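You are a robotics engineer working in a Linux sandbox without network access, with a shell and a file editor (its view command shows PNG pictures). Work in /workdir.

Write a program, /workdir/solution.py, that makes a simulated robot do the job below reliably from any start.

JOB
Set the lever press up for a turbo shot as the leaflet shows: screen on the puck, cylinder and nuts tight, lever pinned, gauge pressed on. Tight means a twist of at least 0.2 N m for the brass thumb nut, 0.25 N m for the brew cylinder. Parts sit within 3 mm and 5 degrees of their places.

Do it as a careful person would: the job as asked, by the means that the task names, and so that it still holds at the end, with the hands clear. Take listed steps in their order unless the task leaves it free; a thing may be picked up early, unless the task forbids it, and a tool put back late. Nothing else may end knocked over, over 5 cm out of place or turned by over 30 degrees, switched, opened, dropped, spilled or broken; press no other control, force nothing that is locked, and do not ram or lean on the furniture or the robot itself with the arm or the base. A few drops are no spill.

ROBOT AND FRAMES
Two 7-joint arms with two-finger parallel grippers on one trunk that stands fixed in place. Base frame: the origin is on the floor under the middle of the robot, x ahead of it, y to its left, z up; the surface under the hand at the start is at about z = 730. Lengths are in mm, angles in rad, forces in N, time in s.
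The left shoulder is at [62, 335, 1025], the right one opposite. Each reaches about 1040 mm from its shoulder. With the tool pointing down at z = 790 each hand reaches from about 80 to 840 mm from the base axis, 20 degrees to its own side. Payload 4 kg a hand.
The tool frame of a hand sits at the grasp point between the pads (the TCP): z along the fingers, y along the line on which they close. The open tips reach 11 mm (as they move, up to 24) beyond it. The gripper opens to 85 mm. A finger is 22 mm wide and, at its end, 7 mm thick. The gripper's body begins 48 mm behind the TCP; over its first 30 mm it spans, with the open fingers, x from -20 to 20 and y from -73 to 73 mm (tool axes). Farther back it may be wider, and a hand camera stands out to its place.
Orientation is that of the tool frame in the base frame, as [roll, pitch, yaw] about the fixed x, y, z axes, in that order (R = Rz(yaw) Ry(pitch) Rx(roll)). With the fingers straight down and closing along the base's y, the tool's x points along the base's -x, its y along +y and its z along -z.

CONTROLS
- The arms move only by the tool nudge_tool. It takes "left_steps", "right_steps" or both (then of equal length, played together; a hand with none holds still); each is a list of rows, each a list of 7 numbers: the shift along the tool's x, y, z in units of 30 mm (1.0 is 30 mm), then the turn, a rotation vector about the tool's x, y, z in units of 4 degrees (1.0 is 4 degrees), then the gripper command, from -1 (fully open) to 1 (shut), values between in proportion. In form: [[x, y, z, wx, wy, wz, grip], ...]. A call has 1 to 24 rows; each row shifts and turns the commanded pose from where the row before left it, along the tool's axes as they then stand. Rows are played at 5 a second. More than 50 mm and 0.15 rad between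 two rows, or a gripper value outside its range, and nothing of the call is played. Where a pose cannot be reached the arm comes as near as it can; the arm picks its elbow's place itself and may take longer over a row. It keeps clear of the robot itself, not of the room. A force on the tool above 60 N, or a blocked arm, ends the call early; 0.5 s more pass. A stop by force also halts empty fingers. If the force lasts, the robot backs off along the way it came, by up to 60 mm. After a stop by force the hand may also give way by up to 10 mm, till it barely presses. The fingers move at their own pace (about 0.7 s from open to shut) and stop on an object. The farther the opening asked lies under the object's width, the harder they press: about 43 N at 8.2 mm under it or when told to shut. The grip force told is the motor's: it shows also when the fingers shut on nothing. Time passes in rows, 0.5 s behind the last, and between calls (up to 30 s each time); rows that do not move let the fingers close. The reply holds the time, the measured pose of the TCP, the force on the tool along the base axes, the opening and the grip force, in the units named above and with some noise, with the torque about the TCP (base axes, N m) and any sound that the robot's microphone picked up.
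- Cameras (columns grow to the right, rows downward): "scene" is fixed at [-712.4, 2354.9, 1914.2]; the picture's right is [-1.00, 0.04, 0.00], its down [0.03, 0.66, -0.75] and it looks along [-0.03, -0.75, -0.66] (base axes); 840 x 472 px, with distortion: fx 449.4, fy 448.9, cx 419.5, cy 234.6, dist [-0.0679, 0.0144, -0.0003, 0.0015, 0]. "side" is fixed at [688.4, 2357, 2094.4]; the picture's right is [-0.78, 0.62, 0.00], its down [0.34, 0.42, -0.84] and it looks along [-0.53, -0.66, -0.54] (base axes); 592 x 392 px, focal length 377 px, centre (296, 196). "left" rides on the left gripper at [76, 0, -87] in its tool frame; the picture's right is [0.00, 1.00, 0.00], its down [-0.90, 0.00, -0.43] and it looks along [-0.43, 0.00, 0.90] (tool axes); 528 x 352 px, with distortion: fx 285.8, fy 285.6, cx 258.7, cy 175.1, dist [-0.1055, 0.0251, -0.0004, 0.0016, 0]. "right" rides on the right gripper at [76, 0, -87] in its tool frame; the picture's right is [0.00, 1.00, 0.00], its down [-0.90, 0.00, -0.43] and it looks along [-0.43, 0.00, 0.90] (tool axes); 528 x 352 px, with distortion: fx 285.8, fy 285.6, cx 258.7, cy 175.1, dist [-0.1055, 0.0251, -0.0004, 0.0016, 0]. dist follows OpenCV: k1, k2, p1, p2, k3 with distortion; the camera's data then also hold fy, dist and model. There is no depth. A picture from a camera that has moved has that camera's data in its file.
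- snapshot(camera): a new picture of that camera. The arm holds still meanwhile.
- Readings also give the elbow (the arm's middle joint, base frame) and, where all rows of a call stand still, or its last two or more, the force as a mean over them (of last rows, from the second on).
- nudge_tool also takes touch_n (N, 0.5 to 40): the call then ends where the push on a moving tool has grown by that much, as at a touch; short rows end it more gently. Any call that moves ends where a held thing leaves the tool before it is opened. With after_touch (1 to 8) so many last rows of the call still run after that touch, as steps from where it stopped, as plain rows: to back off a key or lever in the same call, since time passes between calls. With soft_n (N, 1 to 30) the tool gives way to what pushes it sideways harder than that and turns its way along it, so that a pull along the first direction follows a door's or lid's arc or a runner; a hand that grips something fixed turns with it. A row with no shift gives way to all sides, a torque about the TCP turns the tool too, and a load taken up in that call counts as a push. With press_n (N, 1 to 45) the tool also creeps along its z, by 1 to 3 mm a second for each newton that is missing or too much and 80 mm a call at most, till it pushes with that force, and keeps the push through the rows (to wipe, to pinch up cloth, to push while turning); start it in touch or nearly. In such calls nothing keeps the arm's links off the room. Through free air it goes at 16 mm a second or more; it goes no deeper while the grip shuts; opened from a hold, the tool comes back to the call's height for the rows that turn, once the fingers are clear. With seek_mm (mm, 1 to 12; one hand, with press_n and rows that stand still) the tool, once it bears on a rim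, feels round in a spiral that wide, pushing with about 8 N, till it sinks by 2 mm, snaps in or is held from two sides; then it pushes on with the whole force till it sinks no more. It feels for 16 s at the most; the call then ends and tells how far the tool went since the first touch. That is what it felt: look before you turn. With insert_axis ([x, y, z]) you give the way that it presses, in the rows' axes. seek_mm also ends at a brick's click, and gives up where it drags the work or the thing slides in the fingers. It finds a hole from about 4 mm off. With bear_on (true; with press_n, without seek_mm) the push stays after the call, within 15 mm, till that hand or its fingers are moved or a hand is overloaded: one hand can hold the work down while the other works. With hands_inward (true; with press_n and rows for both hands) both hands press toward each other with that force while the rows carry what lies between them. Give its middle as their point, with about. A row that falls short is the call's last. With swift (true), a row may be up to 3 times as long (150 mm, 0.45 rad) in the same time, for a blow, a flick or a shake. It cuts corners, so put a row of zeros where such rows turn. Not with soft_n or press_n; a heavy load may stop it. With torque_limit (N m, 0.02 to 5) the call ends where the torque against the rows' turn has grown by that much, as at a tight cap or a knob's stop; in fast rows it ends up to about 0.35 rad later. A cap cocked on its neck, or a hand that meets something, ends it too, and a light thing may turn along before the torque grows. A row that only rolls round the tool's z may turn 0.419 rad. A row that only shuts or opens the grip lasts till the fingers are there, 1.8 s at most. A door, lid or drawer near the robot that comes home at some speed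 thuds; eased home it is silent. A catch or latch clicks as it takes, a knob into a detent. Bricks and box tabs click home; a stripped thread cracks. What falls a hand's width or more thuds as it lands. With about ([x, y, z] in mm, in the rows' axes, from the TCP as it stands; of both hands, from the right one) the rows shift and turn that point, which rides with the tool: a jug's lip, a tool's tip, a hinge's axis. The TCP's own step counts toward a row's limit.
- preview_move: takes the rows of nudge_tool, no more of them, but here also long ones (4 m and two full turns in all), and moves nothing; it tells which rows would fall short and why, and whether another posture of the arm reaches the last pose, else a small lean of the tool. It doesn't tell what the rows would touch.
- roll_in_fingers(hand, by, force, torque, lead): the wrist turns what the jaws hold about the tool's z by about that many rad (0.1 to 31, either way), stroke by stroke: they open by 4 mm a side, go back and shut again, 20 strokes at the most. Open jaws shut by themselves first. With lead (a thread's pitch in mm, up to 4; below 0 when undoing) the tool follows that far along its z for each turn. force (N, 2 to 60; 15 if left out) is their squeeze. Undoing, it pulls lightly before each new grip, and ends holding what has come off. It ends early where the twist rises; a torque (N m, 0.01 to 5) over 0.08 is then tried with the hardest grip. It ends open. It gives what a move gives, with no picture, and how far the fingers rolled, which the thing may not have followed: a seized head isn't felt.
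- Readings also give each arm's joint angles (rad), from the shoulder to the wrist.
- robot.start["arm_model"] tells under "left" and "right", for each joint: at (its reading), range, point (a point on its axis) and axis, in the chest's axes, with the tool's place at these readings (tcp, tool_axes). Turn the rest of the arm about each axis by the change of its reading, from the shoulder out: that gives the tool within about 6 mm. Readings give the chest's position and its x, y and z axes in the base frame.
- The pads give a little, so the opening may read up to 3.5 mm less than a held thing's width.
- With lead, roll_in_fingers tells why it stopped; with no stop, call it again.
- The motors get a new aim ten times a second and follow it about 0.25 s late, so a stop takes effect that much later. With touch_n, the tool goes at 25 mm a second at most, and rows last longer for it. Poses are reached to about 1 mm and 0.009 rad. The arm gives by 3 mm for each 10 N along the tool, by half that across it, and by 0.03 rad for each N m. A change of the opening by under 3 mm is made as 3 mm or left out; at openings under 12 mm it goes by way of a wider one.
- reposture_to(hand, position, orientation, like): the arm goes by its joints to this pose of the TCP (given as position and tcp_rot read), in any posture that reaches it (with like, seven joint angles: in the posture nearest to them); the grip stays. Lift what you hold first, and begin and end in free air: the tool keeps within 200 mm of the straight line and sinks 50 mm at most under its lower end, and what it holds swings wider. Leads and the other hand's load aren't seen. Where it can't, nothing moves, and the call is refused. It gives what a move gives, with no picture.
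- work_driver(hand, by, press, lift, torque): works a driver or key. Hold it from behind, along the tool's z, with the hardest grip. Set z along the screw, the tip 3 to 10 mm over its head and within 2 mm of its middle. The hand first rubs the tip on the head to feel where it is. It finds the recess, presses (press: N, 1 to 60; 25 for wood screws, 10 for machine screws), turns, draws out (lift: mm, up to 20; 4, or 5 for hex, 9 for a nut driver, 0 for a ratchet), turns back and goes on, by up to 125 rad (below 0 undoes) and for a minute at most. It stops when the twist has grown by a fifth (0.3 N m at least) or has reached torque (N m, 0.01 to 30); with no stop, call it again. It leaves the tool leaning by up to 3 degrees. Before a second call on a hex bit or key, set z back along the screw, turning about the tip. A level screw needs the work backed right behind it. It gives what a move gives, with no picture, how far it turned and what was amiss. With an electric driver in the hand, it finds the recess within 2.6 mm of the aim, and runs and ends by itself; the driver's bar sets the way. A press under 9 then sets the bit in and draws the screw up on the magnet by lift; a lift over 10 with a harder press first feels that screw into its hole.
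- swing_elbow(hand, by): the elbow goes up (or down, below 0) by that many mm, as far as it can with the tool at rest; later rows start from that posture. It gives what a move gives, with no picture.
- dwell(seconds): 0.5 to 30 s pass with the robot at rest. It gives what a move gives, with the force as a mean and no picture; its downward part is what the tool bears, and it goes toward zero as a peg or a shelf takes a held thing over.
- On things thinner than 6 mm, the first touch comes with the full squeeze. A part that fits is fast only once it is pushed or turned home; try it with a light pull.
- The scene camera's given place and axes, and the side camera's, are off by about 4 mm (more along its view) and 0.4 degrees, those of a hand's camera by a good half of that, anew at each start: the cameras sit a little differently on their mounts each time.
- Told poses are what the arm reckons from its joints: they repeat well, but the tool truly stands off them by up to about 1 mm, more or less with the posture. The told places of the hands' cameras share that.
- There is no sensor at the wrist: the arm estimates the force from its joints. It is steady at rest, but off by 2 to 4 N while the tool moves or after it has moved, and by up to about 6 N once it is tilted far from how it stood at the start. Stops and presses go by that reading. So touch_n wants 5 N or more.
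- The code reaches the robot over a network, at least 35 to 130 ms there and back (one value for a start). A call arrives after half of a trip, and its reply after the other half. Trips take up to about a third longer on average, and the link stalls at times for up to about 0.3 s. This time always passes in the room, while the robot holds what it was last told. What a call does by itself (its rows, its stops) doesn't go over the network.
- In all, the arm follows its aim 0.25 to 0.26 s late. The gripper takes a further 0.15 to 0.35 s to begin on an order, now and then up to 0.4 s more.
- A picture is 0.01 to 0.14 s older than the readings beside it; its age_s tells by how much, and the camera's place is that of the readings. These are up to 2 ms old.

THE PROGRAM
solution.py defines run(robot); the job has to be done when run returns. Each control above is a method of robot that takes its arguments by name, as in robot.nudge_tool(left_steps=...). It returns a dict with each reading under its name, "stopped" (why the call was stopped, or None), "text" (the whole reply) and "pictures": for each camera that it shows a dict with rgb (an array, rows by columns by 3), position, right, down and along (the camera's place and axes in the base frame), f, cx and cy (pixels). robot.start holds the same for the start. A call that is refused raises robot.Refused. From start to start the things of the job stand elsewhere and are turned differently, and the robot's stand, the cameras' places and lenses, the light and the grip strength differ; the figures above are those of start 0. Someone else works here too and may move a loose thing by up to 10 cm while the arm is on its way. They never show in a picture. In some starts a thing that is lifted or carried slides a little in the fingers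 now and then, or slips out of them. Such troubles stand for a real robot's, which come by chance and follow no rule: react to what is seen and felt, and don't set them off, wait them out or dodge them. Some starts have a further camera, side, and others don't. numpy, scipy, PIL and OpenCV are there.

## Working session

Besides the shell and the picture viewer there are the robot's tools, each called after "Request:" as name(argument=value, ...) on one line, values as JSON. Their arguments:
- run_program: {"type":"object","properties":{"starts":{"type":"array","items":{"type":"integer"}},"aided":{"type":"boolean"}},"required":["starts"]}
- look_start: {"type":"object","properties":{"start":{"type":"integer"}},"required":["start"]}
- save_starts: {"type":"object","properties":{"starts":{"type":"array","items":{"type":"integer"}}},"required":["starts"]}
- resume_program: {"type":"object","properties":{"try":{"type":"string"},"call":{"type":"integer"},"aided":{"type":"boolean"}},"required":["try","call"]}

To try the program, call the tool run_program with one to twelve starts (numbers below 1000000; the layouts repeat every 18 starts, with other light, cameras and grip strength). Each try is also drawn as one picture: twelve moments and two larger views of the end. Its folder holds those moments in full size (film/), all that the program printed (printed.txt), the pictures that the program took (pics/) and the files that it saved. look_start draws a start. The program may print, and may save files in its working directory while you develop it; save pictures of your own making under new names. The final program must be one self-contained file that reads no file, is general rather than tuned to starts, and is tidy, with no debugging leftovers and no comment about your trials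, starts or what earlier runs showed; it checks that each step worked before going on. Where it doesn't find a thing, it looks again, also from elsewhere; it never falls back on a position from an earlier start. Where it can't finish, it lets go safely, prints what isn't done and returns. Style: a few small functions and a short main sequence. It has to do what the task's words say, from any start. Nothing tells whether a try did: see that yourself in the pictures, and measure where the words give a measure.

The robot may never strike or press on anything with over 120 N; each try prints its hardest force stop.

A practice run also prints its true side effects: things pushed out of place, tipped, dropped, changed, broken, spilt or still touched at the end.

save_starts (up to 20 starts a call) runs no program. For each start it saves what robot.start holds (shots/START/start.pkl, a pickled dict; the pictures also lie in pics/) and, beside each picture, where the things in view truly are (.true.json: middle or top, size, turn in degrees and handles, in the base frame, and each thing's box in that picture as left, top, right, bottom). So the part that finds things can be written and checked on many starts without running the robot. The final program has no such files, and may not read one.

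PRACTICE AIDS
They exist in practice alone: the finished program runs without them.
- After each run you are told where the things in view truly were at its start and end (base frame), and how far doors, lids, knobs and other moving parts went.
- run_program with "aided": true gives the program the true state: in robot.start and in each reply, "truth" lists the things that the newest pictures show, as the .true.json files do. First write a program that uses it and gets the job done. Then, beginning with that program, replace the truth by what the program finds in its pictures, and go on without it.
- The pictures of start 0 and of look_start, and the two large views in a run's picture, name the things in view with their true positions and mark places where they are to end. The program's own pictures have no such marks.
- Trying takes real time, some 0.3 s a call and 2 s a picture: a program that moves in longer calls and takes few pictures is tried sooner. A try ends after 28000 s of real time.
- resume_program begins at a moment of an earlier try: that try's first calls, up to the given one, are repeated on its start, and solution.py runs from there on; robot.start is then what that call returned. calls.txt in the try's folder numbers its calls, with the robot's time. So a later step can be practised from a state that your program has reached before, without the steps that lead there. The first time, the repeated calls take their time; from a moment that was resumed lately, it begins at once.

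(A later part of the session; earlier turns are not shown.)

Request:
run_program(starts=[63,64,65,66,67,68,69,70], aided=true)

```text
start 63: the program ran to its end; ended at 1278 s after 551 calls; force stops 0; side effects: none; picture: runs/042_start63/film.png
truly, at the start (base frame, mm): press base middle [545.0, 57.0, 822.0], turned -88.0 degrees; slim scale middle [414.0, 235.0, 747.0], turned -65.0 degrees; shot glass middle [448.0, 363.0, 771.0], turned 149.0 degrees; walnut pillar middle [635.0, 436.0, 795.0], turned -88.0 degrees; walnut pillar middle [638.0, 374.0, 795.0], turned -88.0 degrees; red press bridge middle [549.0, 337.0, 805.0], turned -88.0 degrees; press portafilter middle [477.0, -120.0, 762.0], turned -88.0 degrees; tamped basket middle [414.0, -231.0, 752.0], turned 172.0 degrees; small puck screen middle [441.0, -309.0, 753.0], turned -88.0 degrees; press piston middle [520.0, -347.0, 783.0], turned 172.0 degrees; press lever middle [712.0, -122.0, 741.0], turned -88.0 degrees; hinge pin middle [443.0, 136.0, 748.0], turned 33.0 degrees; brass thumb nut middle [450.0, 439.0, 747.0], turned 80.0 degrees; brass thumb nut middle [382.0, 141.0, 747.0], turned -115.0 degrees; brew cylinder middle [538.0, -215.0, 768.0], turned -88.0 degrees; pressure gauge middle [661.0, -370.0, 742.0], turned 86.0 degrees
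truly, at the end (base frame, mm): press base middle [545.0, 57.0, 822.0], turned -88.0 degrees; slim scale middle [541.0, 57.0, 771.0], turned -87.0 degrees; shot glass middle [553.0, 58.0, 810.0], turned 136.0 degrees; walnut pillar middle [557.0, -42.0, 819.0], turned -142.0 degrees; walnut pillar middle [551.0, 158.0, 819.0], turned -147.0 degrees; red press bridge middle [553.0, 58.0, 931.0], turned -89.0 degrees; press portafilter middle [500.0, 57.0, 886.0], turned -89.0 degrees; tamped basket middle [554.0, 58.0, 898.0], turned -155.0 degrees; small puck screen middle [554.0, 58.0, 905.0], turned -42.0 degrees; press piston middle [554.0, 57.0, 956.0], turned -156.0 degrees; press lever middle [554.0, 12.0, 979.0], turned -89.0 degrees; hinge pin middle [547.0, 112.0, 981.0], turned 88.0 degrees; brass thumb nut middle [550.0, 158.0, 893.0], turned -157.0 degrees; brew cylinder middle [554.0, 58.0, 929.0], turned -64.0 degrees; pressure gauge middle [554.0, 57.0, 1002.0], turned -88.0 degrees; red towel middle [495.0, 650.0, 749.0], its own corners [[516.0, 672.0, 731.0], [559.0, 550.0, 732.0], [518.0, 543.0, 731.0], [395.0, 710.0, 731.0]], 32% lying open
eft=0.9 xyz [-0.2 -0.4  0.9] F [-0.  2. -2.]
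488 1142 view True el 50
489 1142 press True m=0.48 d= [ 0.3 -0.6  0. ] 0.8 bridge e=(0.2 0.3 -0.4) y+0.7 t0/0 cpu 0.6
489 1142 hinge off [0.5 0.2 0.9] [ 0.2  0.  -0.9] m=0.53 e=(0.0 2.0 -0.1) y-0.2 t0/180
491 1144 press True m=0.49 d= [-0.2 -0.6  0. ] -0.1 bridge e=(-0.0 -0.2 -0.4) y+0.6 t0/0 cpu 0.6
491 1144 hinge off [-0.5  0.8  0.3] [ 0.2  0.  -0.9] m=0.51 e=(-0.6 1.3 0.2) y-0.3 t0/180
493 1146 press True m=0.48 d= [ 0.1 -0.   0. ] -0.0 bridge e=(0.0 -0.3 -0.4) y+0.6 t0/0 cpu 0.6
493 1146 hinge off [ 0.4  0.2 -0.5] [ 0.2  0.  -0.9] m=0.52 e=(-0.1 0.4 -0.5) y-0.3 t0/180
495 1148 press True m=0.48 d= [-0.  0.  0.] 0.0 bridge e=(0.0 -0.2 -0.4) y+0.6 t0/0 cpu 0.6
495 1148 hinge off [-0.7  0.7  0.4] [ 0.2  0.  -0.8] m=0.51 e=(-0.5 0.6 0.4) y-0.2 t0/180
499 1158 load m=0.40 d= [-0.2  0.1 -0.1] [-0.   0.1  0. ] e=(-0.6 -0.4 0.0) t30/101
501 1164 advance left=0.3 xyz [-0.3  0.1 -0.5] F [-0.  1.  0.]
508 1177 press True m=0.50 d= [-0.2  1.   0. ] -1.1 base e=(-0.7 1.7 -0.5) y-1.5 t0/0 cpu 0.7
508 1177 misfit lever 0.8mm 6.5deg m=0.55 [-0.5 -0.6 -0.2] seat e=(0.1 1.8 -1.6) y-0.5 t2/178
510 1180 press True m=0.54 d= [ 0.1 -0.3  0. ] 0.2 base e=(-0.7 1.3 -0.5) y-1.3 t0/0 cpu 1.2
510 1180 Off 2 0 lever 1.0mm 0.3deg m=0.60 [-0.1 -0.   1. ] seat e=(0.4 1.5 -1.6) y-0.3 t2/178
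510 1180 ===== 18 install gauge pics 97 cpu 154
512 1188 improvise gauge tilt 0 ('right', np.float64(0.6), 39.3, 'lean 0->0') cpu 7
516 1201 examine gauge m=0.64 d=1.4/0.0 e=(0.3 -0.1 0.6) y-2.0 t0/5
520 1209 took w=39.5
523 1221 load m=0.57 d= [ 0.3 -0.  -0.1] [ 0.  -0.2  2. ] e=(-1.3 1.4 0.6) y-4.2 t0/5
525 1226 advance left=1.8 xyz [0.1 0.2 1.8] F [ 1.  0. -0.]
528 1234 set down gauge [417. -51. 751.] cpu 2
528 1234 plan gauge left cost 0.19 lean 0 cpu 10.4
532 1241 examine gauge m=0.65 d=2.0/8.0 e=(0.7 0.9 0.0) y+2.9 t0/0
536 1249 took w=39.5
538 1253 load m=0.58 d= [ 0.3  0.1 -0.2] [-0.   0.1  4. ] e=(0.3 0.2 0.3) y-1.2 t0/0
538 1253 press True m=0.56 d= [ 0.9 -0.4  0. ] -0.0 piston e=(0.7 0.1 0.0) t0/0 cpu 0.7
540 1258 advance left=-0.7 xyz [ 0.4 -0.1 -0.7] F [ 0. -0.  1.]
545 1267 push 20 {} moved [-0.1 -0.7 -0.7]
546 1268 push 30 {} moved [-0.4  0.  -0.2]
547 1270    HEARD snap
547 1270 push 38 {} moved [ 0.2  0.3 -1.1]
550 1274 press True m=0.54 d= [-0.3 -0.2  0. ] 0.5 base e=(-0.1 0.7 -0.5) y-0.8 t0/0 cpu 0.7
550 1274 misfit gauge 1.3mm 1.4deg m=0.69 [ 0.5 -1.1 -0.3] seat e=(-0.6 0.9 1.5) y-0.8 t0/0
550 1274 ===== 19 recover pics 104 cpu 167

start 64: the program ran to its end; ended at 1018 s after 446 calls; force stops 0; side effects: none; picture: runs/042_start64/film.png
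truly, at the start (base frame, mm): press base middle [506.0, 60.0, 822.0], turned 17.0 degrees; slim scale middle [362.0, 219.0, 747.0], turned -89.0 degrees; shot glass middle [316.0, 299.0, 771.0], turned -144.0 degrees; walnut pillar middle [559.0, 412.0, 795.0], turned -89.0 degrees; walnut pillar middle [560.0, 350.0, 795.0], turned -89.0 degrees; red press bridge middle [471.0, 316.0, 805.0], turned -89.0 degrees; press portafilter middle [390.0, -140.0, 762.0], turned -89.0 degrees; tamped basket middle [334.0, -232.0, 752.0], turned 148.0 degrees; small puck screen middle [350.0, -328.0, 753.0], turned -89.0 degrees; press piston middle [478.0, -337.0, 783.0], turned 130.0 degrees; press lever middle [575.0, -177.0, 759.0], turned -89.0 degrees; hinge pin middle [323.0, 86.0, 748.0], turned -16.0 degrees; brass thumb nut middle [559.0, 453.0, 747.0], turned -15.0 degrees; brass thumb nut middle [567.0, 220.0, 747.0], turned -89.0 degrees; brew cylinder middle [502.0, -245.0, 768.0], turned 134.0 degrees; pressure gauge middle [612.0, -328.0, 751.0], turned 135.0 degrees
truly, at the end (base frame, mm): press base middle [506.0, 60.0, 822.0], turned 17.0 degrees; slim scale middle [506.0, 57.0, 771.0], turned 17.0 degrees; shot glass middle [504.0, 66.0, 810.0], turned -175.0 degrees; walnut pillar middle [598.0, 97.0, 819.0], turned -131.0 degrees; walnut pillar middle [407.0, 38.0, 819.0], turned -177.0 degrees; red press bridge middle [504.0, 68.0, 931.0], turned 17.0 degrees; press portafilter middle [519.0, 17.0, 886.0], turned 17.0 degrees; tamped basket middle [503.0, 68.0, 898.0], turned 177.0 degrees; press piston middle [504.0, 68.0, 956.0], turned 177.0 degrees; press lever middle [547.0, 81.0, 979.0], turned 17.0 degrees; hinge pin middle [454.0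, 46.0, 981.0], turned 17.0 degrees; brass thumb nut middle [599.0, 97.0, 893.0], turned -75.0 degrees; brass thumb nut middle [408.0, 38.0, 893.0], turned -102.0 degrees; brew cylinder middle [503.0, 68.0, 929.0], turned 157.0 degrees; pressure gauge middle [504.0, 68.0, 1002.0], turned 12.0 degrees; red towel middle [395.0, 650.0, 749.0], its own corners [[416.0, 673.0, 731.0], [459.0, 550.0, 732.0], [418.0, 543.0, 731.0], [295.0, 710.0, 731.0]], 32% lying open
r 0.9mm 0.3deg m=0.59 [ 0.1  0.9 -0.3] seat e=(-0.2 -0.4 -0.5) t0/0
369  851 ===== 16 install piston pics 71 cpu 85
370  855 plan piston right cost 0.74 lean 0 cpu 0.0
374  861 examine piston m=0.62 d=0.2/0.0 e=(0.0 -0.2 0.0) t0/0
378  868 took w=10.8
380  873 load m=0.54 d= [ 0.3 -0.2  0.1] [0.1 0.1 0. ] e=(0.3 0.3 -0.7) t0/0
380  873 press True m=0.62 d= [0.4 0.2 0. ] 0.0 cylinder e=(0.2 -0.1 -0.5) t0/0 cpu 0.5
382  881 advance left=-0.4 xyz [ 0.1 -0.7 -0.4] F [ 1.  0. -0.]
385  884 press True m=0.59 d= [ 0.1 -0.6  0. ] -0.1 base e=(-0.2 -0.9 -0.5) y+0.2 t0/0 cpu 0.6
385  884 misfit piston 0.5mm 0.3deg m=0.50 [0.4 0.2 0.1] seat e=(0.3 0.2 0.0) t0/0
385  884 ===== 17 hinge_lever pics 75 cpu 88
386  889 hinge lever right [90. -0. 16.] 1.0 pin cost 0.0 lean 60 room 38 cpu 1.5
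386  889 plan lever right cost 2.64 lean 0 cpu 0.0
386  889 plan pin left cost 3.38 lean 60 cpu 0.0
390  898 examine pin m=0.48 d=1.3/0.3 e=(-0.8 0.2 -0.2) t0/0
394  906 took w=15.6
395  911 plan lever right cost 2.64 lean 0 cpu 0.0
399  917 examine lever m=0.62 d=1.1/0.1 e=(-0.2 1.3 -0.1) y-0.1 t0/0
403  924 took w=22.3
406  933 load m=0.57 d= [-0.3 -0.1 -0.1] [-0.1 -0.2  0.1] e=(-1.5 -0.9 -0.4) y+0.2 t0/0
406  933 press True m=0.57 d= [-0.1 -0.4  0. ] -0.1 bridge e=(-0.8 -0.1 -0.4) y+0.0 t0/0 cpu 0.6
408  939 advance left=0.0 xyz [0.1 0.3 0. ] F [0. 1. 0.]
409  940 view False el 64
412  948 load m=0.29 d= [0.1 0.2 0.1] [ 0.   0.  -0.1] e=(0.2 -0.1 -0.6) t60/60
414  954 advance left=0.1 xyz [ 0.1 -0.1  0.2] F [-1. -2.  0.]
420  962 press True m=0.56 d= [0.2 0.5 0. ] -0.2 base e=(-0.1 -0.8 -0.5) y-0.2 t0/0 cpu 0.8
420  962 misfit lever 0.4mm 3.0deg m=0.65 [-0.   0.2  0.3] seat e=(-1.5 0.1 -1.6) y-0.2 t2/2
420  962 ===== 18 install gauge pics 82 cpu 95
422  970 plan gauge right cost 1.03 lean 0 cpu 0.2
426  976 examine gauge m=0.69 d=0.7/4.0 e=(0.2 -0.0 0.9) y+1.0 t0/0
430  985 took w=40.0
432  990 load m=0.44 d= [0.3 0.1 0.1] [ 0.1  0.3 -0. ] e=(-0.1 -0.3 1.3) y+0.2 t0/0
432  990 press True m=0.57 d= [0.1 0.7 0. ] 0.3 piston e=(0.5 1.0 0.0) t0/0 cpu 0.7
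434  995 advance left=0.0 xyz [-0.2 -0.5  0. ] F [1. 1. 1.]
439 1005 push 20 {} moved [ 0.1 -0.5 -0.9]
440 1006 push 30 {} moved [ 0.1 -0.1 -0.4]
441 1007    HEARD snap
441 1007 push 38 {} moved [ 0.1 -0.1 -0.6]
444 1011 press True m=0.58 d= [-0.  -0.2  0. ] 0.1 base e=(-0.0 -0.3 -0.5) y+0.2 t0/0 cpu 0.8
444 1011 misfit gauge 1.1mm 1.3deg m=0.59 [ 0.3 -0.5 -1. ] seat e=(-0.5 -0.2 1.5) y+5.2 t0/0
444 1011 ===== 19 recover pics 86 cpu 98

start 65: the program ran to its end; ended at 1217 s after 526 calls; force stops 0; side effects: none; picture: runs/042_start65/film.png
truly, at the start (base frame, mm): press base middle [462.0, 5.0, 822.0], turned -90.0 degrees; slim scale middle [365.0, 190.0, 747.0], turned -90.0 degrees; shot glass middle [344.0, 384.0, 771.0], turned 66.0 degrees; walnut pillar middle [565.0, 380.0, 795.0], turned -90.0 degrees; walnut pillar middle [565.0, 318.0, 795.0], turned -90.0 degrees; red press bridge middle [475.0, 285.0, 805.0], turned -90.0 degrees; press portafilter middle [388.0, -170.0, 762.0], turned -90.0 degrees; tamped basket middle [316.0, -270.0, 752.0], turned 19.0 degrees; small puck screen middle [345.0, -357.0, 753.0], turned -90.0 degrees; press piston middle [482.0, -409.0, 783.0], turned 76.0 degrees; press lever middle [572.0, -209.0, 759.0], turned -90.0 degrees; hinge pin middle [600.0, 42.0, 748.0], turned -132.0 degrees; brass thumb nut middle [617.0, 401.0, 744.0], turned 38.0 degrees; brass thumb nut middle [340.0, 97.0, 747.0], turned -113.0 degrees; brew cylinder middle [497.0, -271.0, 768.0], turned -134.0 degrees; pressure gauge middle [595.0, -361.0, 751.0], turned 89.0 degrees
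truly, at the end (base frame, mm): press base middle [462.0, 5.0, 822.0], turned -90.0 degrees; slim scale middle [458.0, 6.0, 771.0], turned -90.0 degrees; shot glass middle [471.0, 6.0, 810.0], turned 6.0 degrees; walnut pillar middle [470.0, -95.0, 819.0], turned -135.0 degrees; walnut pillar middle [470.0, 104.0, 819.0], turned -60.0 degrees; red press bridge middle [471.0, 5.0, 931.0], turned -90.0 degrees; press portafilter middle [388.0, -170.0, 762.0], turned -90.0 degrees; tamped basket middle [316.0, -270.0, 752.0], turned 19.0 degrees; small puck screen middle [345.0, -357.0, 753.0], turned -90.0 degrees; press piston middle [482.0, -409.0, 783.0], turned 76.0 degrees; press lever middle [572.0, -209.0, 759.0], turned -90.0 degrees; brass thumb nut middle [331.0, -99.0, 747.0], turned -121.0 degrees; brass thumb nut middle [470.0, 105.0, 893.0], turned -129.0 degrees; brew cylinder middle [497.0, -271.0, 768.0], turned -134.0 degrees; pressure gauge middle [595.0, -361.0, 751.0], turned 89.0 degrees; red towel middle [395.0, 600.0, 749.0], its own corners [[416.0, 623.0, 731.0], [459.0, 500.0, 732.0], [418.0, 493.0, 731.0], [295.0, 660.0, 731.0]], 32% lying open

452 1063 set down nut [330. -99. 747.] cpu 2
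452 1063 plan nut left cost 1.51 lean 0 cpu 51.7
459 1080 examine nut m=0.68 d=2.2/0.0 e=(-0.1 0.0 0.0) t0/180
463 1088 took w=27.6
465 1091 load m=0.56 d= [-0.3 -0.1  0.1] [-0.   0.1  0. ] e=(-0.6 -0.4 0.3) t0/179
465 1091 press True m=0.54 d= [-0.2  0.2  0. ] 0.0 bridge e=(-0.4 0.5 -0.4) y-0.0 t0/0 cpu 0.3
467 1096 advance left=-4.9 xyz [-0.3 -0.3 -4.9] F [-2. -2. -1.]
470 1098 load m=0.57 d= [-0.1 -0.   0.2] [-0.   0.1  0. ] e=(-0.4 1.0 0.1) t0/179
470 1098 press True m=0.55 d= [-0.1  0.4  0. ] 0.0 bridge e=(-0.6 0.9 -0.4) y+0.0 t0/0 cpu 0.4
472 1104 advance left=-5.0 xyz [-0.2 -0.1 -5. ] F [-2. -2. -1.]
475 1106 load m=0.58 d= [-0.1 -0.   0.1] [-0.  0.  0.] e=(-0.4 0.0 -0.9) t0/179
475 1106 press True m=0.55 d= [ 0.3 -0.6  0. ] -0.0 bridge e=(-0.2 0.3 -0.4) y+0.0 t0/0 cpu 0.4
477 1111 advance left=-4.7 xyz [-0.3  0.1 -4.7] F [-2. -2.  1.]
Trouble: the nut does not go into its seat.
481 1120 load m=0.42 d= [ 0.3 -0.   0.1] [0.  0.2 0. ] e=(-0.3 -0.4 0.3) t0/180
483 1125 advance left=0.4 xyz [ 0.1 -0.6  0.4] F [-1. -3. -0.]
489 1137 set down nut [330. -99. 747.] cpu 2
489 1137 plan nut left cost 1.51 lean 0 cpu 0.4
493 1144 examine nut m=0.69 d=0.1/0.0 e=(-0.1 -0.2 0.0) t0/180
497 1151 took w=27.1
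499 1154 load m=0.56 d= [ 0.  -0.1  0.2] [0.  0.2 0. ] e=(-0.2 -0.2 -0.5) t0/180
499 1154 press True m=0.54 d= [-0.1  0.1  0. ] 0.0 bridge e=(-0.3 0.4 -0.4) y+0.0 t0/0 cpu 0.4
501 1160 advance left=-5.6 xyz [-0.  -0.3 -5.6] F [-0. -3.  0.]
504 1162 load m=0.56 d= [-0.1 -0.   0.2] [0.  0.2 0. ] e=(-0.6 0.2 -0.6) t0/180
504 1162 press True m=0.54 d= [-0.1  0.   0. ] -0.1 bridge e=(-0.4 0.4 -0.4) y-0.0 t0/0 cpu 0.3
506 1167 advance left=-4.7 xyz [-0.1  0.2 -4.7] F [-1. -2. -1.]
509 1170 load m=0.56 d= [-0.1 -0.   0.2] [0.  0.1 0. ] e=(-0.3 0.3 -0.4) t0/180
509 1170 press True m=0.54 d= [ 0.2 -0.3  0. ] 0.0 bridge e=(-0.2 0.2 -0.4) y-0.0 t0/0 cpu 0.4
511 1175 advance left=-5.5 xyz [-0.4  0.1 -5.5] F [-1. -2. -0.]
Trouble: the nut does not go into its seat.
515 1184 load m=0.49 d= [ 0.  -0.2  0.2] [-0.   0.1  0. ] e=(-0.1 -0.1 -0.7) t0/180
517 1188 advance left=-0.3 xyz [ 1.4 -0.5 -0.3] F [-2. -1.  1.]
521 1198 set down nut [330. -99. 747.] cpu 2
521 1198 plan nut left cost 1.51 lean 0 cpu 0.3
Trouble: the left hand did not arrive (None).
Not done: right nut, right nut tight, room for the handle, portafilter, basket, screen, cylinder, cylinder tight, piston, lever and pin, gauge
525 1212 ===== 9 recover pics 111 cpu 209

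start 66: the program ran to its end; ended at 1116 s after 472 calls; force stops 0; side effects: none; picture: runs/042_start66/film.png
truly, at the start (base frame, mm): press base middle [453.0, 29.0, 822.0], turned -92.0 degrees; slim scale middle [363.0, 217.0, 747.0], turned -92.0 degrees; shot glass middle [301.0, 379.0, 771.0], turned 78.0 degrees; walnut pillar middle [569.0, 400.0, 795.0], turned -92.0 degrees; walnut pillar middle [567.0, 338.0, 795.0], turned -92.0 degrees; red press bridge middle [476.0, 308.0, 805.0], turned -92.0 degrees; press portafilter middle [372.0, -143.0, 762.0], turned -92.0 degrees; tamped basket middle [287.0, -245.0, 752.0], turned -152.0 degrees; small puck screen middle [322.0, -329.0, 753.0], turned -92.0 degrees; press piston middle [403.0, -364.0, 783.0], turned -66.0 degrees; press lever middle [555.0, -189.0, 759.0], turned -92.0 degrees; hinge pin middle [562.0, 0.0, 748.0], turned 6.0 degrees; brass thumb nut middle [347.0, 285.0, 747.0], turned 169.0 degrees; brass thumb nut middle [613.0, 83.0, 743.0], turned 161.0 degrees; brew cylinder middle [426.0, -242.0, 768.0], turned -92.0 degrees; pressure gauge middle [501.0, -359.0, 751.0], turned 0.0 degrees
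truly, at the end (base frame, mm): press base middle [453.0, 29.0, 822.0], turned -92.0 degrees; slim scale middle [449.0, 30.0, 771.0], turned -91.0 degrees; shot glass middle [461.0, 30.0, 810.0], turned 34.0 degrees; walnut pillar middle [457.0, -72.0, 819.0], turned -156.0 degrees; walnut pillar middle [465.0, 128.0, 819.0], turned -170.0 degrees; red press bridge middle [460.0, 29.0, 931.0], turned -92.0 degrees; press portafilter middle [406.0, 30.0, 886.0], turned -92.0 degrees; press piston middle [460.0, 28.0, 956.0], turned -24.0 degrees; press lever middle [459.0, -17.0, 979.0], turned -92.0 degrees; hinge pin middle [458.0, 83.0, 981.0], turned -91.0 degrees; brass thumb nut middle [457.0, -71.0, 893.0], turned 125.0 degrees; brass thumb nut middle [464.0, 129.0, 893.0], turned 137.0 degrees; brew cylinder middle [460.0, 28.0, 929.0], turned -74.0 degrees; pressure gauge middle [460.0, 28.0, 1002.0], turned -93.0 degrees; red towel middle [395.0, 650.0, 749.0], its own corners [[416.0, 673.0, 731.0], [459.0, 550.0, 732.0], [418.0, 543.0, 731.0], [295.0, 710.0, 731.0]], 32% lying open; cream tray middle [660.0, 670.0, 745.0], turned 0.0 degrees
 0.1 -0.5) t0/0 cpu 0.5
406  950 advance left=-0.3 xyz [ 0.  -0.3 -0.3] F [ 0. -1. -0.]
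409  953 press True m=0.54 d= [ 0.5 -0.   0. ] 0.1 base e=(-1.4 -0.6 -0.5) y-0.2 t0/0 cpu 0.6
409  953 misfit piston 1.0mm 0.5deg m=0.47 [-0.8 -0.6  0.2] seat e=(0.1 0.1 0.0) t0/0
409  953 ===== 17 hinge_lever pics 78 cpu 115
410  958 hinge lever right [100.  -0.  17.] 0.9 pin cost 0.3 lean 30 room 56 cpu 1.7
410  958 plan lever right cost 1.57 lean 30 cpu 0.0
410  958 plan pin left cost 2.85 lean 30 cpu 0.0
412  965 examine pin m=0.52 d=0.4/0.1 e=(0.2 -0.0 -0.2) t0/0
416  972 took w=15.6
418  982 plan lever right cost 1.57 lean 30 cpu 0.0
422  988 examine lever m=0.62 d=0.4/0.0 e=(-0.3 0.7 0.9) y-0.2 t0/0
426  996 took w=22.2
428 1001 load m=0.46 d= [ 0.3 -0.   0.1] [-0.  -0.   0.3] e=(-0.8 0.1 0.7) y-0.6 t0/0
428 1001 press True m=0.58 d= [0.6 0.5 0. ] -0.6 bridge e=(-0.3 -0.4 -0.4) y-0.8 t0/0 cpu 0.5
430 1007 advance left=0.2 xyz [-0.2  0.1  0.2] F [-0. -0. -1.]
432 1013 view True el 50
433 1013 press True m=0.43 d= [-0.5 -0.5  0. ] 0.9 bridge e=(-0.7 -0.9 -0.4) y+0.0 t0/0 cpu 0.6
433 1013 hinge off [-0.6  1.1 -1.3] [ 0.4 -0.9 -0.7] m=0.57 e=(-0.2 0.9 0.6) y-0.7 t1/0
435 1015 press True m=0.44 d= [-0.1 -0.1  0. ] 0.1 bridge e=(-0.8 -0.9 -0.4) y+0.2 t0/0 cpu 0.6
435 1015 hinge off [0.  0.8 0.1] [ 0.2  0.1 -0.9] m=0.59 e=(-0.8 1.2 0.1) y-0.7 t0/1
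438 1023 load m=0.34 d= [ 0.1 -0.   0.1] [-0. -0. -0.] e=(0.6 -0.1 0.1) t30/30
440 1027 advance left=23.6 xyz [-23.6   0.7   0. ] F [ 1. -1.  1.]
441 1046 push 8 {'seek_mm': 4} moved [27.5  1.   0.4]
448 1062 press True m=0.52 d= [0.5 0.9 0. ] -0.9 base e=(-1.8 0.4 -0.5) y-0.7 t0/0 cpu 0.6
448 1062 misfit lever 1.8mm 2.9deg m=0.51 [-0.  -0.6  1.7] seat e=(-0.4 2.1 -1.6) y-0.7 t2/2
448 1062 ===== 18 install gauge pics 86 cpu 124
449 1067 plan gauge right cost 0.37 lean 0 cpu 0.1
453 1075 examine gauge m=0.69 d=1.5/2.0 e=(-0.4 -0.8 0.0) y-0.0 t0/0
457 1083 took w=39.8
459 1088 load m=0.59 d= [ 0.1  0.1 -0.1] [0.  0.2 0. ] e=(-1.1 -0.3 -0.1) y+0.3 t0/0
459 1088 press True m=0.52 d= [-0.6 -1.1  0. ] 0.1 piston e=(0.1 -0.1 0.0) t0/0 cpu 0.7
461 1094 advance left=-0.5 xyz [ 0.   0.  -0.5] F [ 0. -0.  1.]
466 1103 push 20 {} moved [ 0.2  0.2 -0.5]
467 1104    HEARD snap
467 1104 push 30 {} moved [-0.1  0.  -0.9]
470 1108 press True m=0.57 d= [0.5 0.3 0. ] 0.2 base e=(-1.9 -0.5 -0.5) y-0.3 t0/0 cpu 0.7
470 1108 misfit gauge 1.3mm 1.2deg m=0.63 [ 0.3 -0.2  1.3] seat e=(-0.4 0.2 1.5) y+0.7 t0/0
470 1108 ===== 19 recover pics 90 cpu 127

start 67: the program ran to its end; ended at 1156 s after 493 calls; force stops 0; side effects: none; picture: runs/042_start67/film.png
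truly, at the start (base frame, mm): press base middle [412.0, 105.0, 822.0], turned -90.0 degrees; slim scale middle [315.0, 290.0, 747.0], turned -90.0 degrees; shot glass middle [283.0, 405.0, 771.0], turned 134.0 degrees; walnut pillar middle [515.0, 480.0, 795.0], turned -90.0 degrees; walnut pillar middle [515.0, 418.0, 795.0], turned -90.0 degrees; red press bridge middle [425.0, 385.0, 805.0], turned -90.0 degrees; press portafilter middle [338.0, -70.0, 762.0], turned -90.0 degrees; tamped basket middle [295.0, -165.0, 752.0], turned -90.0 degrees; press piston middle [427.0, -288.0, 783.0], turned -140.0 degrees; press lever middle [576.0, -53.0, 751.0], turned -178.0 degrees; brass thumb nut middle [347.0, 506.0, 747.0], turned 165.0 degrees; brass thumb nut middle [225.0, 249.0, 742.0], turned -78.0 degrees; brew cylinder middle [458.0, -167.0, 768.0], turned 9.0 degrees; pressure gauge middle [557.0, -178.0, 751.0], turned 139.0 degrees; press leaflet middle [755.0, 315.0, 863.0], turned -94.0 degrees; press parts board middle [400.0, 105.0, 746.0], turned -90.0 degrees
truly, at the end (base frame, mm): press base middle [412.0, 105.0, 822.0], turned -90.0 degrees; slim scale middle [407.0, 105.0, 771.0], turned -91.0 degrees; shot glass middle [419.0, 105.0, 810.0], turned 89.0 degrees; walnut pillar middle [420.0, 6.0, 819.0], turned -150.0 degrees; walnut pillar middle [420.0, 205.0, 819.0], turned -150.0 degrees; red press bridge middle [419.0, 105.0, 931.0], turned -90.0 degrees; press portafilter middle [365.0, 105.0, 886.0], turned -91.0 degrees; press piston middle [419.0, 104.0, 956.0], turned -91.0 degrees; press lever middle [419.0, 60.0, 979.0], turned -90.0 degrees; hinge pin middle [415.0, 159.0, 981.0], turned -90.0 degrees; brass thumb nut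 middle [420.0, 205.0, 893.0], turned 69.0 degrees; brew cylinder middle [419.0, 104.0, 929.0], turned 30.0 degrees; pressure gauge middle [419.0, 104.0, 1002.0], turned -91.0 degrees; red towel middle [345.0, 700.0, 749.0], its own corners [[366.0, 722.0, 731.0], [409.0, 600.0, 732.0], [368.0, 593.0, 731.0], [245.0, 760.0, 731.0]], 32% lying open; cream tray middle [610.0, 720.0, 745.0], turned 0.0 degrees
_lever pics 77 cpu 104
427 1000 hinge lever right [95. -0. 17.] 1.0 pin cost 0.3 lean 45 room 57 cpu 2.0
427 1000 plan lever right cost 1.58 lean 15 cpu 0.0
427 1000 plan pin left cost 4.55 lean 45 cpu 0.1
431 1009 examine pin m=0.46 d=1.1/2.0 e=(-0.3 -0.2 -0.2) t0/0
435 1016 took w=15.6
436 1021 plan lever right cost 1.58 lean 15 cpu 0.0
440 1028 examine lever m=0.60 d=1.5/0.1 e=(1.6 0.5 1.0) y+0.2 t0/0
444 1036 took w=22.4
447 1048 load m=0.48 d= [-0.  -0.1 -0.1] [-0.1  0.4 -0.1] e=(-0.2 1.2 1.9) y-0.1 t0/0
447 1048 press True m=0.51 d= [0.5 1.4 0. ] -0.5 bridge e=(-0.1 1.3 -0.4) y-0.7 t0/0 cpu 0.6
449 1055 advance left=1.1 xyz [0.6 0.3 1.1] F [1. 2. 1.]
451 1060 view True el 50
452 1060 press True m=0.54 d= [-0.7 -1.4  0. ] 0.6 bridge e=(-0.8 -0.1 -0.4) y-0.1 t0/0 cpu 0.8
452 1060 hinge off [-0.4  1.2 -1.3] [-0.1  0.1 -0.6] m=0.37 e=(-0.4 0.4 -0.1) y+0.3 t0/1
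454 1062 press True m=0.53 d= [-0.  -0.2  0. ] 0.1 bridge e=(-0.8 -0.3 -0.4) y-0.0 t0/0 cpu 0.7
454 1062 hinge off [ 0.2  1.3 -0.5] [-0.1 -0.  -0.6] m=0.36 e=(-0.4 0.6 -1.1) y+0.4 t0/1
456 1069 load m=0.38 d= [-0.5 -0.  -0.2] [-0.   0.2 -0.1] e=(-0.8 0.2 0.2) t45/45
458 1073 advance left=26.6 xyz [-26.6  -0.1  -0.5] F [-2.  1. -0.]
459 1076    STOP in row 3 (left hand): it sank and bears again, or is held from two sides; the commanded pose is now th
459 1076 push 8 {'seek_mm': 4} moved [26.6  0.2  0.9]
466 1092 press True m=0.53 d= [1.3 1.3 0. ] -0.8 base e=(-1.0 1.1 -0.5) y-0.8 t0/0 cpu 0.7
466 1092 misfit lever 0.5mm 5.2deg m=0.62 [-0.3 -0.5 -0. ] seat e=(-0.1 2.0 -1.6) y+0.2 t2/2
469 1102 press True m=0.51 d= [ 0.1 -0.8  0. ] 0.3 base e=(-0.9 0.3 -0.5) y-0.5 t0/0 cpu 1.5
469 1102 Off 2 0 lever 2.0mm 1.1deg m=0.60 [ 0.1 -0.4  2. ] seat e=(0.2 1.2 -1.6) y+0.5 t2/2
469 1102 ===== 18 install gauge pics 87 cpu 116
471 1111 plan gauge right cost 0.25 lean 0 cpu 0.1
475 1117 examine gauge m=0.70 d=1.3/2.0 e=(0.8 0.4 1.5) y+1.0 t0/0
479 1125 took w=39.2
481 1131 load m=0.59 d= [ 0.  -0.1  0. ] [0.  0.3 0. ] e=(0.0 0.2 1.2) y+0.5 t0/0
481 1131 press True m=0.48 d= [-0.3 -1.9  0. ] 0.2 piston e=(0.2 -0.7 0.0) t0/0 cpu 0.6
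483 1137 advance left=0.9 xyz [0.2 0.6 0.9] F [1. 2. 2.]
488 1145 push 20 {} moved [ 0.1  0.6 -0.6]
489 1146    HEARD snap
489 1146 push 30 {} moved [-0.5 -0.3 -1. ]
492 1150 press True m=0.59 d= [0.3 1.  0. ] 0.1 base e=(-0.9 -0.7 -0.5) y-0.2 t0/0 cpu 0.8
492 1150 misfit gauge 0.8mm 0.7deg m=0.69 [-0.7 -0.3 -0.1] seat e=(0.6 0.3 1.5) y+0.8 t0/0
492 1150 ===== 19 recover pics 91 cpu 119

start 68: the program ran to its end; ended at 1097 s after 512 calls; force stops 0; side effects: none; picture: runs/042_start68/film.png
truly, at the start (base frame, mm): press base middle [520.0, -91.0, 822.0], turned -91.0 degrees; slim scale middle [395.0, 0.0, 747.0], turned -160.0 degrees; shot glass middle [443.0, 206.0, 771.0], turned -57.0 degrees; walnut pillar middle [632.0, 281.0, 795.0], turned -91.0 degrees; walnut pillar middle [631.0, 219.0, 795.0], turned -91.0 degrees; red press bridge middle [540.0, 188.0, 805.0], turned -91.0 degrees; press portafilter middle [442.0, -265.0, 762.0], turned -91.0 degrees; tamped basket middle [369.0, -355.0, 752.0], turned -79.0 degrees; small puck screen middle [395.0, -451.0, 753.0], turned -91.0 degrees; press piston middle [497.0, -504.0, 783.0], turned 143.0 degrees; press lever middle [695.0, -373.0, 747.0], turned 176.0 degrees; hinge pin middle [698.0, -143.0, 738.0], turned -176.0 degrees; brass thumb nut middle [557.0, 336.0, 743.0], turned 143.0 degrees; brass thumb nut middle [630.0, 42.0, 747.0], turned -30.0 degrees; brew cylinder middle [497.0, -363.0, 768.0], turned -91.0 degrees; pressure gauge middle [596.0, -493.0, 751.0], turned -174.0 degrees
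truly, at the end (base frame, mm): press base middle [521.0, -91.0, 822.0], turned -91.0 degrees; slim scale middle [516.0, -92.0, 771.0], turned -92.0 degrees; shot glass middle [528.0, -92.0, 810.0], turned -89.0 degrees; walnut pillar middle [526.0, -191.0, 819.0], turned -138.0 degrees; walnut pillar middle [531.0, 8.0, 819.0], turned -78.0 degrees; red press bridge middle [529.0, -91.0, 931.0], turned -92.0 degrees; press portafilter middle [474.0, -90.0, 886.0], turned -92.0 degrees; press piston middle [528.0, -91.0, 956.0], turned -172.0 degrees; press lever middle [527.0, -137.0, 979.0], turned -92.0 degrees; hinge pin middle [525.0, -37.0, 981.0], turned 88.0 degrees; brass thumb nut middle [531.0, 9.0, 893.0], turned -76.0 degrees; brew cylinder middle [528.0, -92.0, 929.0], turned -57.0 degrees; pressure gauge middle [528.0, -91.0, 1002.0], turned -92.0 degrees; red towel middle [445.0, 500.0, 749.0], its own corners [[466.0, 523.0, 731.0], [509.0, 400.0, 732.0], [468.0, 393.0, 731.0], [345.0, 560.0, 731.0]], 32% lying open
np.float64(1.2), 42, 'lean 1->16') cpu 7
435  934 examine pin m=0.57 d=1.7/1.5 e=(-0.5 0.0 -0.2) t0/149
439  942 took w=42.0
442  952 load m=0.48 d= [-0.  0.  0.] [-0. -0.  0.] e=(0.3 -0.2 -0.5) t0/134
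444  957 advance left=-0.3 xyz [-0.5  0.6 -0.3] F [-1. -1.  3.]
448  967 set down pin [422.  47. 748.] cpu 2
448  967 plan pin left cost 3.26 lean 45 cpu 10.1
452  974 examine pin m=0.52 d=0.4/1.4 e=(0.9 0.0 -0.2) t0/135
456  981 took w=15.5
457  986 plan lever right cost 2.67 lean 30 cpu 0.0
461  992 examine lever m=0.68 d=1.1/0.1 e=(0.4 0.1 0.8) y+0.2 t6/6
465  999 took w=22.4
467 1005 load m=0.54 d= [ 0.2 -0.1  0.3] [-0.1 -0.4 -0. ] e=(-0.1 1.1 1.0) y-0.5 t0/1
467 1005 press True m=0.57 d= [-0.1 -0.5  0. ] -0.3 bridge e=(-0.8 -0.2 -0.4) y+0.2 t0/0 cpu 0.6
469 1011 advance left=0.6 xyz [-0.   0.1  0.6] F [-1. -3.  2.]
471 1019 view True el 50
472 1019 press True m=0.51 d= [0.7 0.  0. ] 0.4 bridge e=(-0.1 -0.2 -0.4) y+0.6 t0/0 cpu 0.6
472 1019 hinge off [-0.2 -0.4  1.1] [ 0.1  0.6 -0.5] m=0.49 e=(-0.3 1.2 0.5) y+0.1 t1/1
474 1021 press True m=0.52 d= [ 0.  -0.2  0. ] -0.0 bridge e=(-0.0 -0.4 -0.4) y+0.6 t0/0 cpu 0.6
474 1021 hinge off [-0.5 -0.5  0.4] [ 0.2  0.1 -0.5] m=0.48 e=(-0.3 1.3 0.6) y+0.1 t0/1
476 1023 press True m=0.52 d= [ 0.1 -0.   0. ] -0.1 bridge e=(0.1 -0.4 -0.4) y+0.5 t0/0 cpu 0.6
476 1023 hinge off [ 0.3 -0.9 -0.2] [ 0.2 -0.  -0.5] m=0.47 e=(0.2 1.4 0.1) y+0.0 t0/1
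479 1034 load m=0.41 d= [-0.5  0.  -0.2] [0.  0.3 0. ] e=(-0.4 0.4 -0.4) t45/180
481 1039 advance left=1.0 xyz [-1.  -0.1 -0.6] F [ 0. -0. -1.]
488 1050 press True m=0.60 d= [-0.9 -0.5  0. ] -0.6 base e=(-1.3 -0.7 -0.5) y-1.0 t0/0 cpu 0.6
488 1050 misfit lever 0.3mm 0.3deg m=0.68 [ 0.1 -0.1  0.2] seat e=(-0.3 1.1 -1.6) y-0.0 t2/2
488 1050 ===== 18 install gauge pics 82 cpu 118
489 1054 plan gauge right cost 0.17 lean 0 cpu 0.1
493 1059 examine gauge m=0.64 d=0.1/2.0 e=(-0.4 -0.1 0.0) y+0.0 t0/0
497 1067 took w=39.6
499 1072 load m=0.54 d= [ 0.2 -0.  -0.2] [ 0.  -0.1 -0. ] e=(-0.7 0.2 0.3) y+0.0 t0/0
499 1072 press True m=0.55 d= [-0.3  1.   0. ] 0.4 piston e=(-0.1 0.0 0.0) t0/0 cpu 0.6
501 1078 advance left=-0.3 xyz [ 0.1 -0.  -0.3] F [-0. -2.  2.]
506 1086 push 20 {} moved [ 0.4  0.  -0.6]
507 1087    HEARD snap
507 1087 push 30 {} moved [-0.5  0.1 -1.2]
510 1091 press True m=0.58 d= [ 0.5 -0.   0. ] -0.1 base e=(-1.0 0.2 -0.5) y-0.7 t0/0 cpu 0.7
510 1091 misfit gauge 0.7mm 0.9deg m=0.67 [ 0.1  0.2 -0.7] seat e=(0.5 -0.0 1.5) y+0.3 t0/0
510 1091 ===== 19 recover pics 86 cpu 121

start 69: the program ran to its end; ended at 1259 s after 562 calls; force stops 0; side effects: none; picture: runs/042_start69/film.png
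truly, at the start (base frame, mm): press base middle [459.0, -35.0, 822.0], turned 94.0 degrees; slim scale middle [365.0, 140.0, 747.0], turned -90.0 degrees; shot glass middle [349.0, 299.0, 771.0], turned -9.0 degrees; walnut pillar middle [565.0, 330.0, 795.0], turned -90.0 degrees; walnut pillar middle [565.0, 268.0, 795.0], turned -90.0 degrees; red press bridge middle [475.0, 235.0, 805.0], turned -90.0 degrees; press portafilter middle [388.0, -220.0, 762.0], turned -90.0 degrees; tamped basket middle [345.0, -315.0, 752.0], turned -90.0 degrees; small puck screen middle [345.0, -407.0, 753.0], turned -90.0 degrees; press piston middle [485.0, -452.0, 783.0], turned -141.0 degrees; press lever middle [572.0, -259.0, 759.0], turned -90.0 degrees; hinge pin middle [344.0, 63.0, 748.0], turned 92.0 degrees; brass thumb nut middle [608.0, 297.0, 747.0], turned -67.0 degrees; brass thumb nut middle [596.0, -46.0, 747.0], turned -170.0 degrees; brew cylinder middle [445.0, -317.0, 768.0], turned -90.0 degrees; pressure gauge middle [569.0, -451.0, 751.0], turned 73.0 degrees
truly, at the end (base frame, mm): press base middle [459.0, -35.0, 822.0], turned 94.0 degrees; slim scale middle [462.0, -36.0, 771.0], turned 94.0 degrees; shot glass middle [451.0, -36.0, 810.0], turned -50.0 degrees; walnut pillar middle [444.0, 64.0, 819.0], turned -131.0 degrees; walnut pillar middle [460.0, -136.0, 819.0], turned -101.0 degrees; red press bridge middle [452.0, -36.0, 931.0], turned 94.0 degrees; press portafilter middle [505.0, -32.0, 886.0], turned 94.0 degrees; tamped basket middle [452.0, -36.0, 898.0], turned -41.0 degrees; small puck screen middle [452.0, -36.0, 905.0], turned -22.0 degrees; press piston middle [451.0, -35.0, 956.0], turned -92.0 degrees; press lever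 middle [449.0, 9.0, 979.0], turned 94.0 degrees; hinge pin middle [462.0, -90.0, 981.0], turned 94.0 degrees; brass thumb nut middle [444.0, 64.0, 893.0], turned -54.0 degrees; brass thumb nut middle [459.0, -136.0, 893.0], turned 151.0 degrees; brew cylinder middle [451.0, -36.0, 929.0], turned -47.0 degrees; pressure gauge middle [451.0, -35.0, 1002.0], turned 94.0 degrees
0.4) y-0.1 t0/0 cpu 0.5
511 1159 advance left=1.1 xyz [-0.3 -0.1  1.1] F [-0. -0.  1.]
513 1163 view True el 50
514 1163 press True m=0.53 d= [ 0.4 -0.1  0. ] 0.2 bridge e=(0.4 -0.4 -0.4) y+0.1 t0/0 cpu 0.7
514 1163 hinge off [-1.   0.6 -0.3] [ 0.1  0.1 -0.2] m=0.42 e=(0.0 -1.6 0.7) y-0.1 t0/0
516 1165 press True m=0.53 d= [0.2 0.5 0. ] -0.0 bridge e=(0.6 0.1 -0.4) y+0.1 t0/0 cpu 0.7
516 1165 hinge off [0.3 1.1 0.7] [ 0.1  0.1 -0.2] m=0.42 e=(0.5 -0.8 0.7) y-0.1 t0/0
518 1167 press True m=0.53 d= [-0.  -0.1  0. ] 0.0 bridge e=(0.6 0.0 -0.4) y+0.1 t0/0 cpu 0.6
518 1167 hinge off [-0.3  1.4 -0.6] [-0.2 -0.3 -0.2] m=0.42 e=(0.3 -0.5 -0.1) y-0.1 t0/0
520 1169 press True m=0.52 d= [-0.   0.1  0. ] 0.0 bridge e=(0.6 0.2 -0.4) y+0.2 t0/0 cpu 0.7
520 1169 hinge off [ 0.4  1.  -0.3] [ 0.1  0.2 -0.3] m=0.41 e=(-0.3 -0.7 0.5) y-0.1 t0/0
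524 1179 load m=0.42 d= [-0.  0.  0.] [-0.  -0.  -0.1] e=(0.8 -0.5 1.4) t60/60
526 1183 advance left=27.9 xyz [27.8  1.5  0.6] F [-1. -3. -0.]
527 1188    STOP in row 3 (right hand): it sank and bears again, or is held from two sides; the commanded pose is now t
527 1188 push 8 {'seek_mm': 4} moved [-20.1  -2.8  -0.5]
528 1191    STOP in row 3 (right hand): it sank and bears again, or is held from two sides; the commanded pose is now t
528 1191 push 8 {'seek_mm': 4} moved [-7.7 -0.5  0.3]
535 1203 press True m=0.57 d= [-1.2 -0.8  0. ] -0.1 base e=(0.8 -1.1 -0.5) y+0.1 t0/0 cpu 0.8
535 1203 misfit lever 2.0mm 4.6deg m=0.65 [0.1 1.7 1. ] seat e=(0.2 -1.8 -1.6) y+0.1 t2/2
537 1207 press True m=0.55 d= [-0.1  0.7  0. ] 0.1 base e=(0.7 -0.3 -0.5) y+0.1 t0/0 cpu 1.4
537 1207 Off 2 0 lever 1.6mm 0.8deg m=0.64 [-0.1 -0.3  1.6] seat e=(0.1 -1.1 -1.6) y+0.1 t2/2
537 1207 ===== 18 install gauge pics 91 cpu 169
538 1212 plan gauge right cost 0.17 lean 0 cpu 0.1
542 1218 examine gauge m=0.72 d=1.7/0.0 e=(0.9 -0.7 2.0) y+1.0 t0/0
546 1226 took w=40.0
548 1231 load m=0.60 d= [-0.1  0.1 -0. ] [0.1 0.  0. ] e=(0.8 -0.2 1.9) y+0.1 t0/1
548 1231 press True m=0.56 d= [-0.4 -0.3  0. ] -0.1 piston e=(-0.1 -0.3 0.0) t0/0 cpu 0.6
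550 1237 advance left=1.3 xyz [ 0.7 -0.3  1.3] F [-1. -3. -1.]
555 1245 push 20 {} moved [ 0.6  0.1 -0.4]
556 1246 push 30 {} moved [ 0.4  0.2 -0.3]
557 1248    HEARD snap
557 1248 push 38 {} moved [-0.1 -0.1 -0.8]
560 1252 press True m=0.56 d= [1.  0.3 0. ] 0.2 base e=(1.3 -0.3 -0.5) y+0.2 t0/0 cpu 0.7
560 1252 misfit gauge 0.5mm 0.8deg m=0.58 [0.2 0.3 0.2] seat e=(0.9 -1.0 1.5) y+0.2 t0/0
560 1252 ===== 19 recover pics 95 cpu 172

start 70: the program ran to its end; ended at 2843 s after 1033 calls; force stops 0; side effects: none; picture: runs/042_start70/film.png
truly, at the start (base frame, mm): press base middle [600.0, 2.0, 822.0], turned -91.0 degrees; slim scale middle [447.0, 107.0, 747.0], turned 17.0 degrees; shot glass middle [450.0, 293.0, 771.0], turned 179.0 degrees; walnut pillar middle [708.0, 376.0, 795.0], turned -91.0 degrees; walnut pillar middle [707.0, 314.0, 795.0], turned -91.0 degrees; red press bridge middle [617.0, 282.0, 805.0], turned -91.0 degrees; press portafilter middle [524.0, -172.0, 762.0], turned -91.0 degrees; tamped basket middle [480.0, -266.0, 752.0], turned -91.0 degrees; small puck screen middle [479.0, -358.0, 753.0], turned -91.0 degrees; press piston middle [570.0, -411.0, 783.0], turned 99.0 degrees; press lever middle [733.0, -235.0, 751.0], turned 156.0 degrees; hinge pin middle [433.0, -64.0, 748.0], turned 47.0 degrees; brass thumb nut middle [510.0, 401.0, 747.0], turned -176.0 degrees; brass thumb nut middle [500.0, -28.0, 747.0], turned 10.0 degrees; brew cylinder middle [580.0, -270.0, 768.0], turned -91.0 degrees; pressure gauge middle [665.0, -326.0, 751.0], turned 27.0 degrees
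truly, at the end (base frame, mm): press base middle [601.0, 3.0, 822.0], turned -91.0 degrees; slim scale middle [596.0, 3.0, 771.0], turned -89.0 degrees; shot glass middle [611.0, 2.0, 810.0], turned 149.0 degrees; walnut pillar middle [607.0, -97.0, 819.0], turned -121.0 degrees; walnut pillar middle [610.0, 103.0, 819.0], turned -62.0 degrees; red press bridge middle [609.0, 3.0, 931.0], turned -91.0 degrees; press portafilter middle [555.0, 4.0, 886.0], turned -91.0 degrees; small puck screen middle [610.0, 3.0, 905.0], turned -45.0 degrees; press piston middle [609.0, 2.0, 956.0], turned 159.0 degrees; press lever middle [608.0, -43.0, 979.0], turned -91.0 degrees; brass thumb nut middle [607.0, -98.0, 893.0], turned -101.0 degrees; brass thumb nut middle [610.0, 102.0, 893.0], turned 86.0 degrees; brew cylinder middle [609.0, 2.0, 929.0], turned -55.0 degrees; pressure gauge middle [467.0, -101.0, 751.0], turned -90.0 degrees; red towel middle [545.0, 600.0, 749.0], its own corners [[566.0, 623.0, 731.0], [609.0, 500.0, 732.0], [568.0, 493.0, 731.0], [445.0, 660.0, 731.0]], 32% lying open

935 2536 advance left=0.2 xyz [0.4 0.7 0.2] F [-0. -1. -2.]
938 2542 set down gauge [ 467. -101.  751.] cpu 11
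938 2542 improvise gauge tilt 0 ('left', np.float64(0.1), 39.3, 'lean 0->0') cpu 7
945 2567 examine gauge m=0.66 d=1.6/2.0 e=(0.1 0.4 0.0) y-0.8 t0/0
949 2575 took w=40.0
951 2587 load m=0.64 d= [-0.2 -0.1  0.1] [0.  0.5 0. ] e=(0.0 0.2 -0.4) y-0.1 t0/0
953 2591 advance left=-0.1 xyz [ 0.3 -0.8 -0.1] F [-4.  3. -2.]
956 2599 set down gauge [ 467. -101.  751.] cpu 12
956 2599 improvise gauge tilt 0 ('left', np.float64(0.1), 39.3, 'lean 0->0') cpu 7
960 2614 examine gauge m=0.66 d=1.0/0.0 e=(0.7 0.0 0.0) y+0.2 t0/0
964 2622 took w=40.0
966 2635 load m=0.62 d= [-0.2 -0.1  0.1] [0.  0.5 0. ] e=(0.3 0.1 0.2) y+0.2 t1/1
968 2639 advance left=-0.2 xyz [ 0.6  0.8 -0.2] F [-2.  2. -1.]
971 2647 set down gauge [ 467. -101.  751.] cpu 12
Trouble: the gauge does not come to lie handily.
971 2647 improvise gauge tilt 0 ('right', np.float64(0.1), 39.3, 'lean 0->0') cpu 8
975 2662 examine gauge m=0.71 d=0.9/2.0 e=(-1.0 0.7 0.0) y+2.2 t0/0
979 2669 took w=40.0
981 2681 load m=0.47 d= [-0.4  0.  -0.5] [-0.  -0.1 -0. ] e=(-1.9 -0.3 -0.7) y+2.2 t0/0
983 2686 advance left=-0.1 xyz [ 0.6 -0.  -0.1] F [-1. -0. -0.]
986 2692 set down gauge [ 467. -101.  751.] cpu 11
986 2692 improvise gauge tilt 0 ('left', np.float64(0.1), 39.3, 'lean 0->0') cpu 7
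990 2707 examine gauge m=0.66 d=2.3/0.0 e=(0.8 0.1 0.0) y+2.2 t0/0
994 2715 took w=40.0
996 2729 load m=0.63 d= [-0.  -0.   0.1] [0.  0.5 2. ] e=(-0.3 -0.3 0.3) y+0.0 t1/1
998 2734 advance left=0.1 xyz [0.1 0.5 0.1] F [-2.  2. -2.]
1002 2744 set down gauge [ 467. -101.  751.] cpu 14
1002 2744 improvise gauge tilt 0 ('right', np.float64(0.1), 39.3, 'lean 0->0') cpu 8
1006 2759 examine gauge m=0.71 d=1.3/2.0 e=(-0.4 0.9 0.0) y+1.2 t0/0
1010 2767 took w=40.0
1012 2778 load m=0.51 d= [-0.2  0.  -0.3] [-0. -0.  0.] e=(-0.8 0.8 -0.1) y+2.1 t0/0
1014 2784 advance left=0.1 xyz [0.1 0.  0.1] F [-2. -1. -1.]
1018 2793 set down gauge [ 467. -101.  751.] cpu 11
1018 2793 improvise gauge tilt 0 ('left', np.float64(0.1), 39.3, 'lean 0->0') cpu 8
1022 2809 examine gauge m=0.65 d=1.3/2.0 e=(-0.2 -0.3 0.0) y+0.2 t0/0
1026 2817 took w=40.0
1028 2830 load m=0.65 d= [-0.2 -0.   0. ] [0.  0.5 0. ] e=(0.3 0.5 -0.3) y-0.7 t1/0
1030 2835 advance left=0.1 xyz [ 0.4 -0.2  0.1] F [-2.  2. -0.]
1033 2843 set down gauge [ 467. -101.  751.] cpu 13
Trouble: the gauge does not come to lie handily.
Not done: gauge
1033 2843 ===== 19 recover pics 205 cpu 873
```

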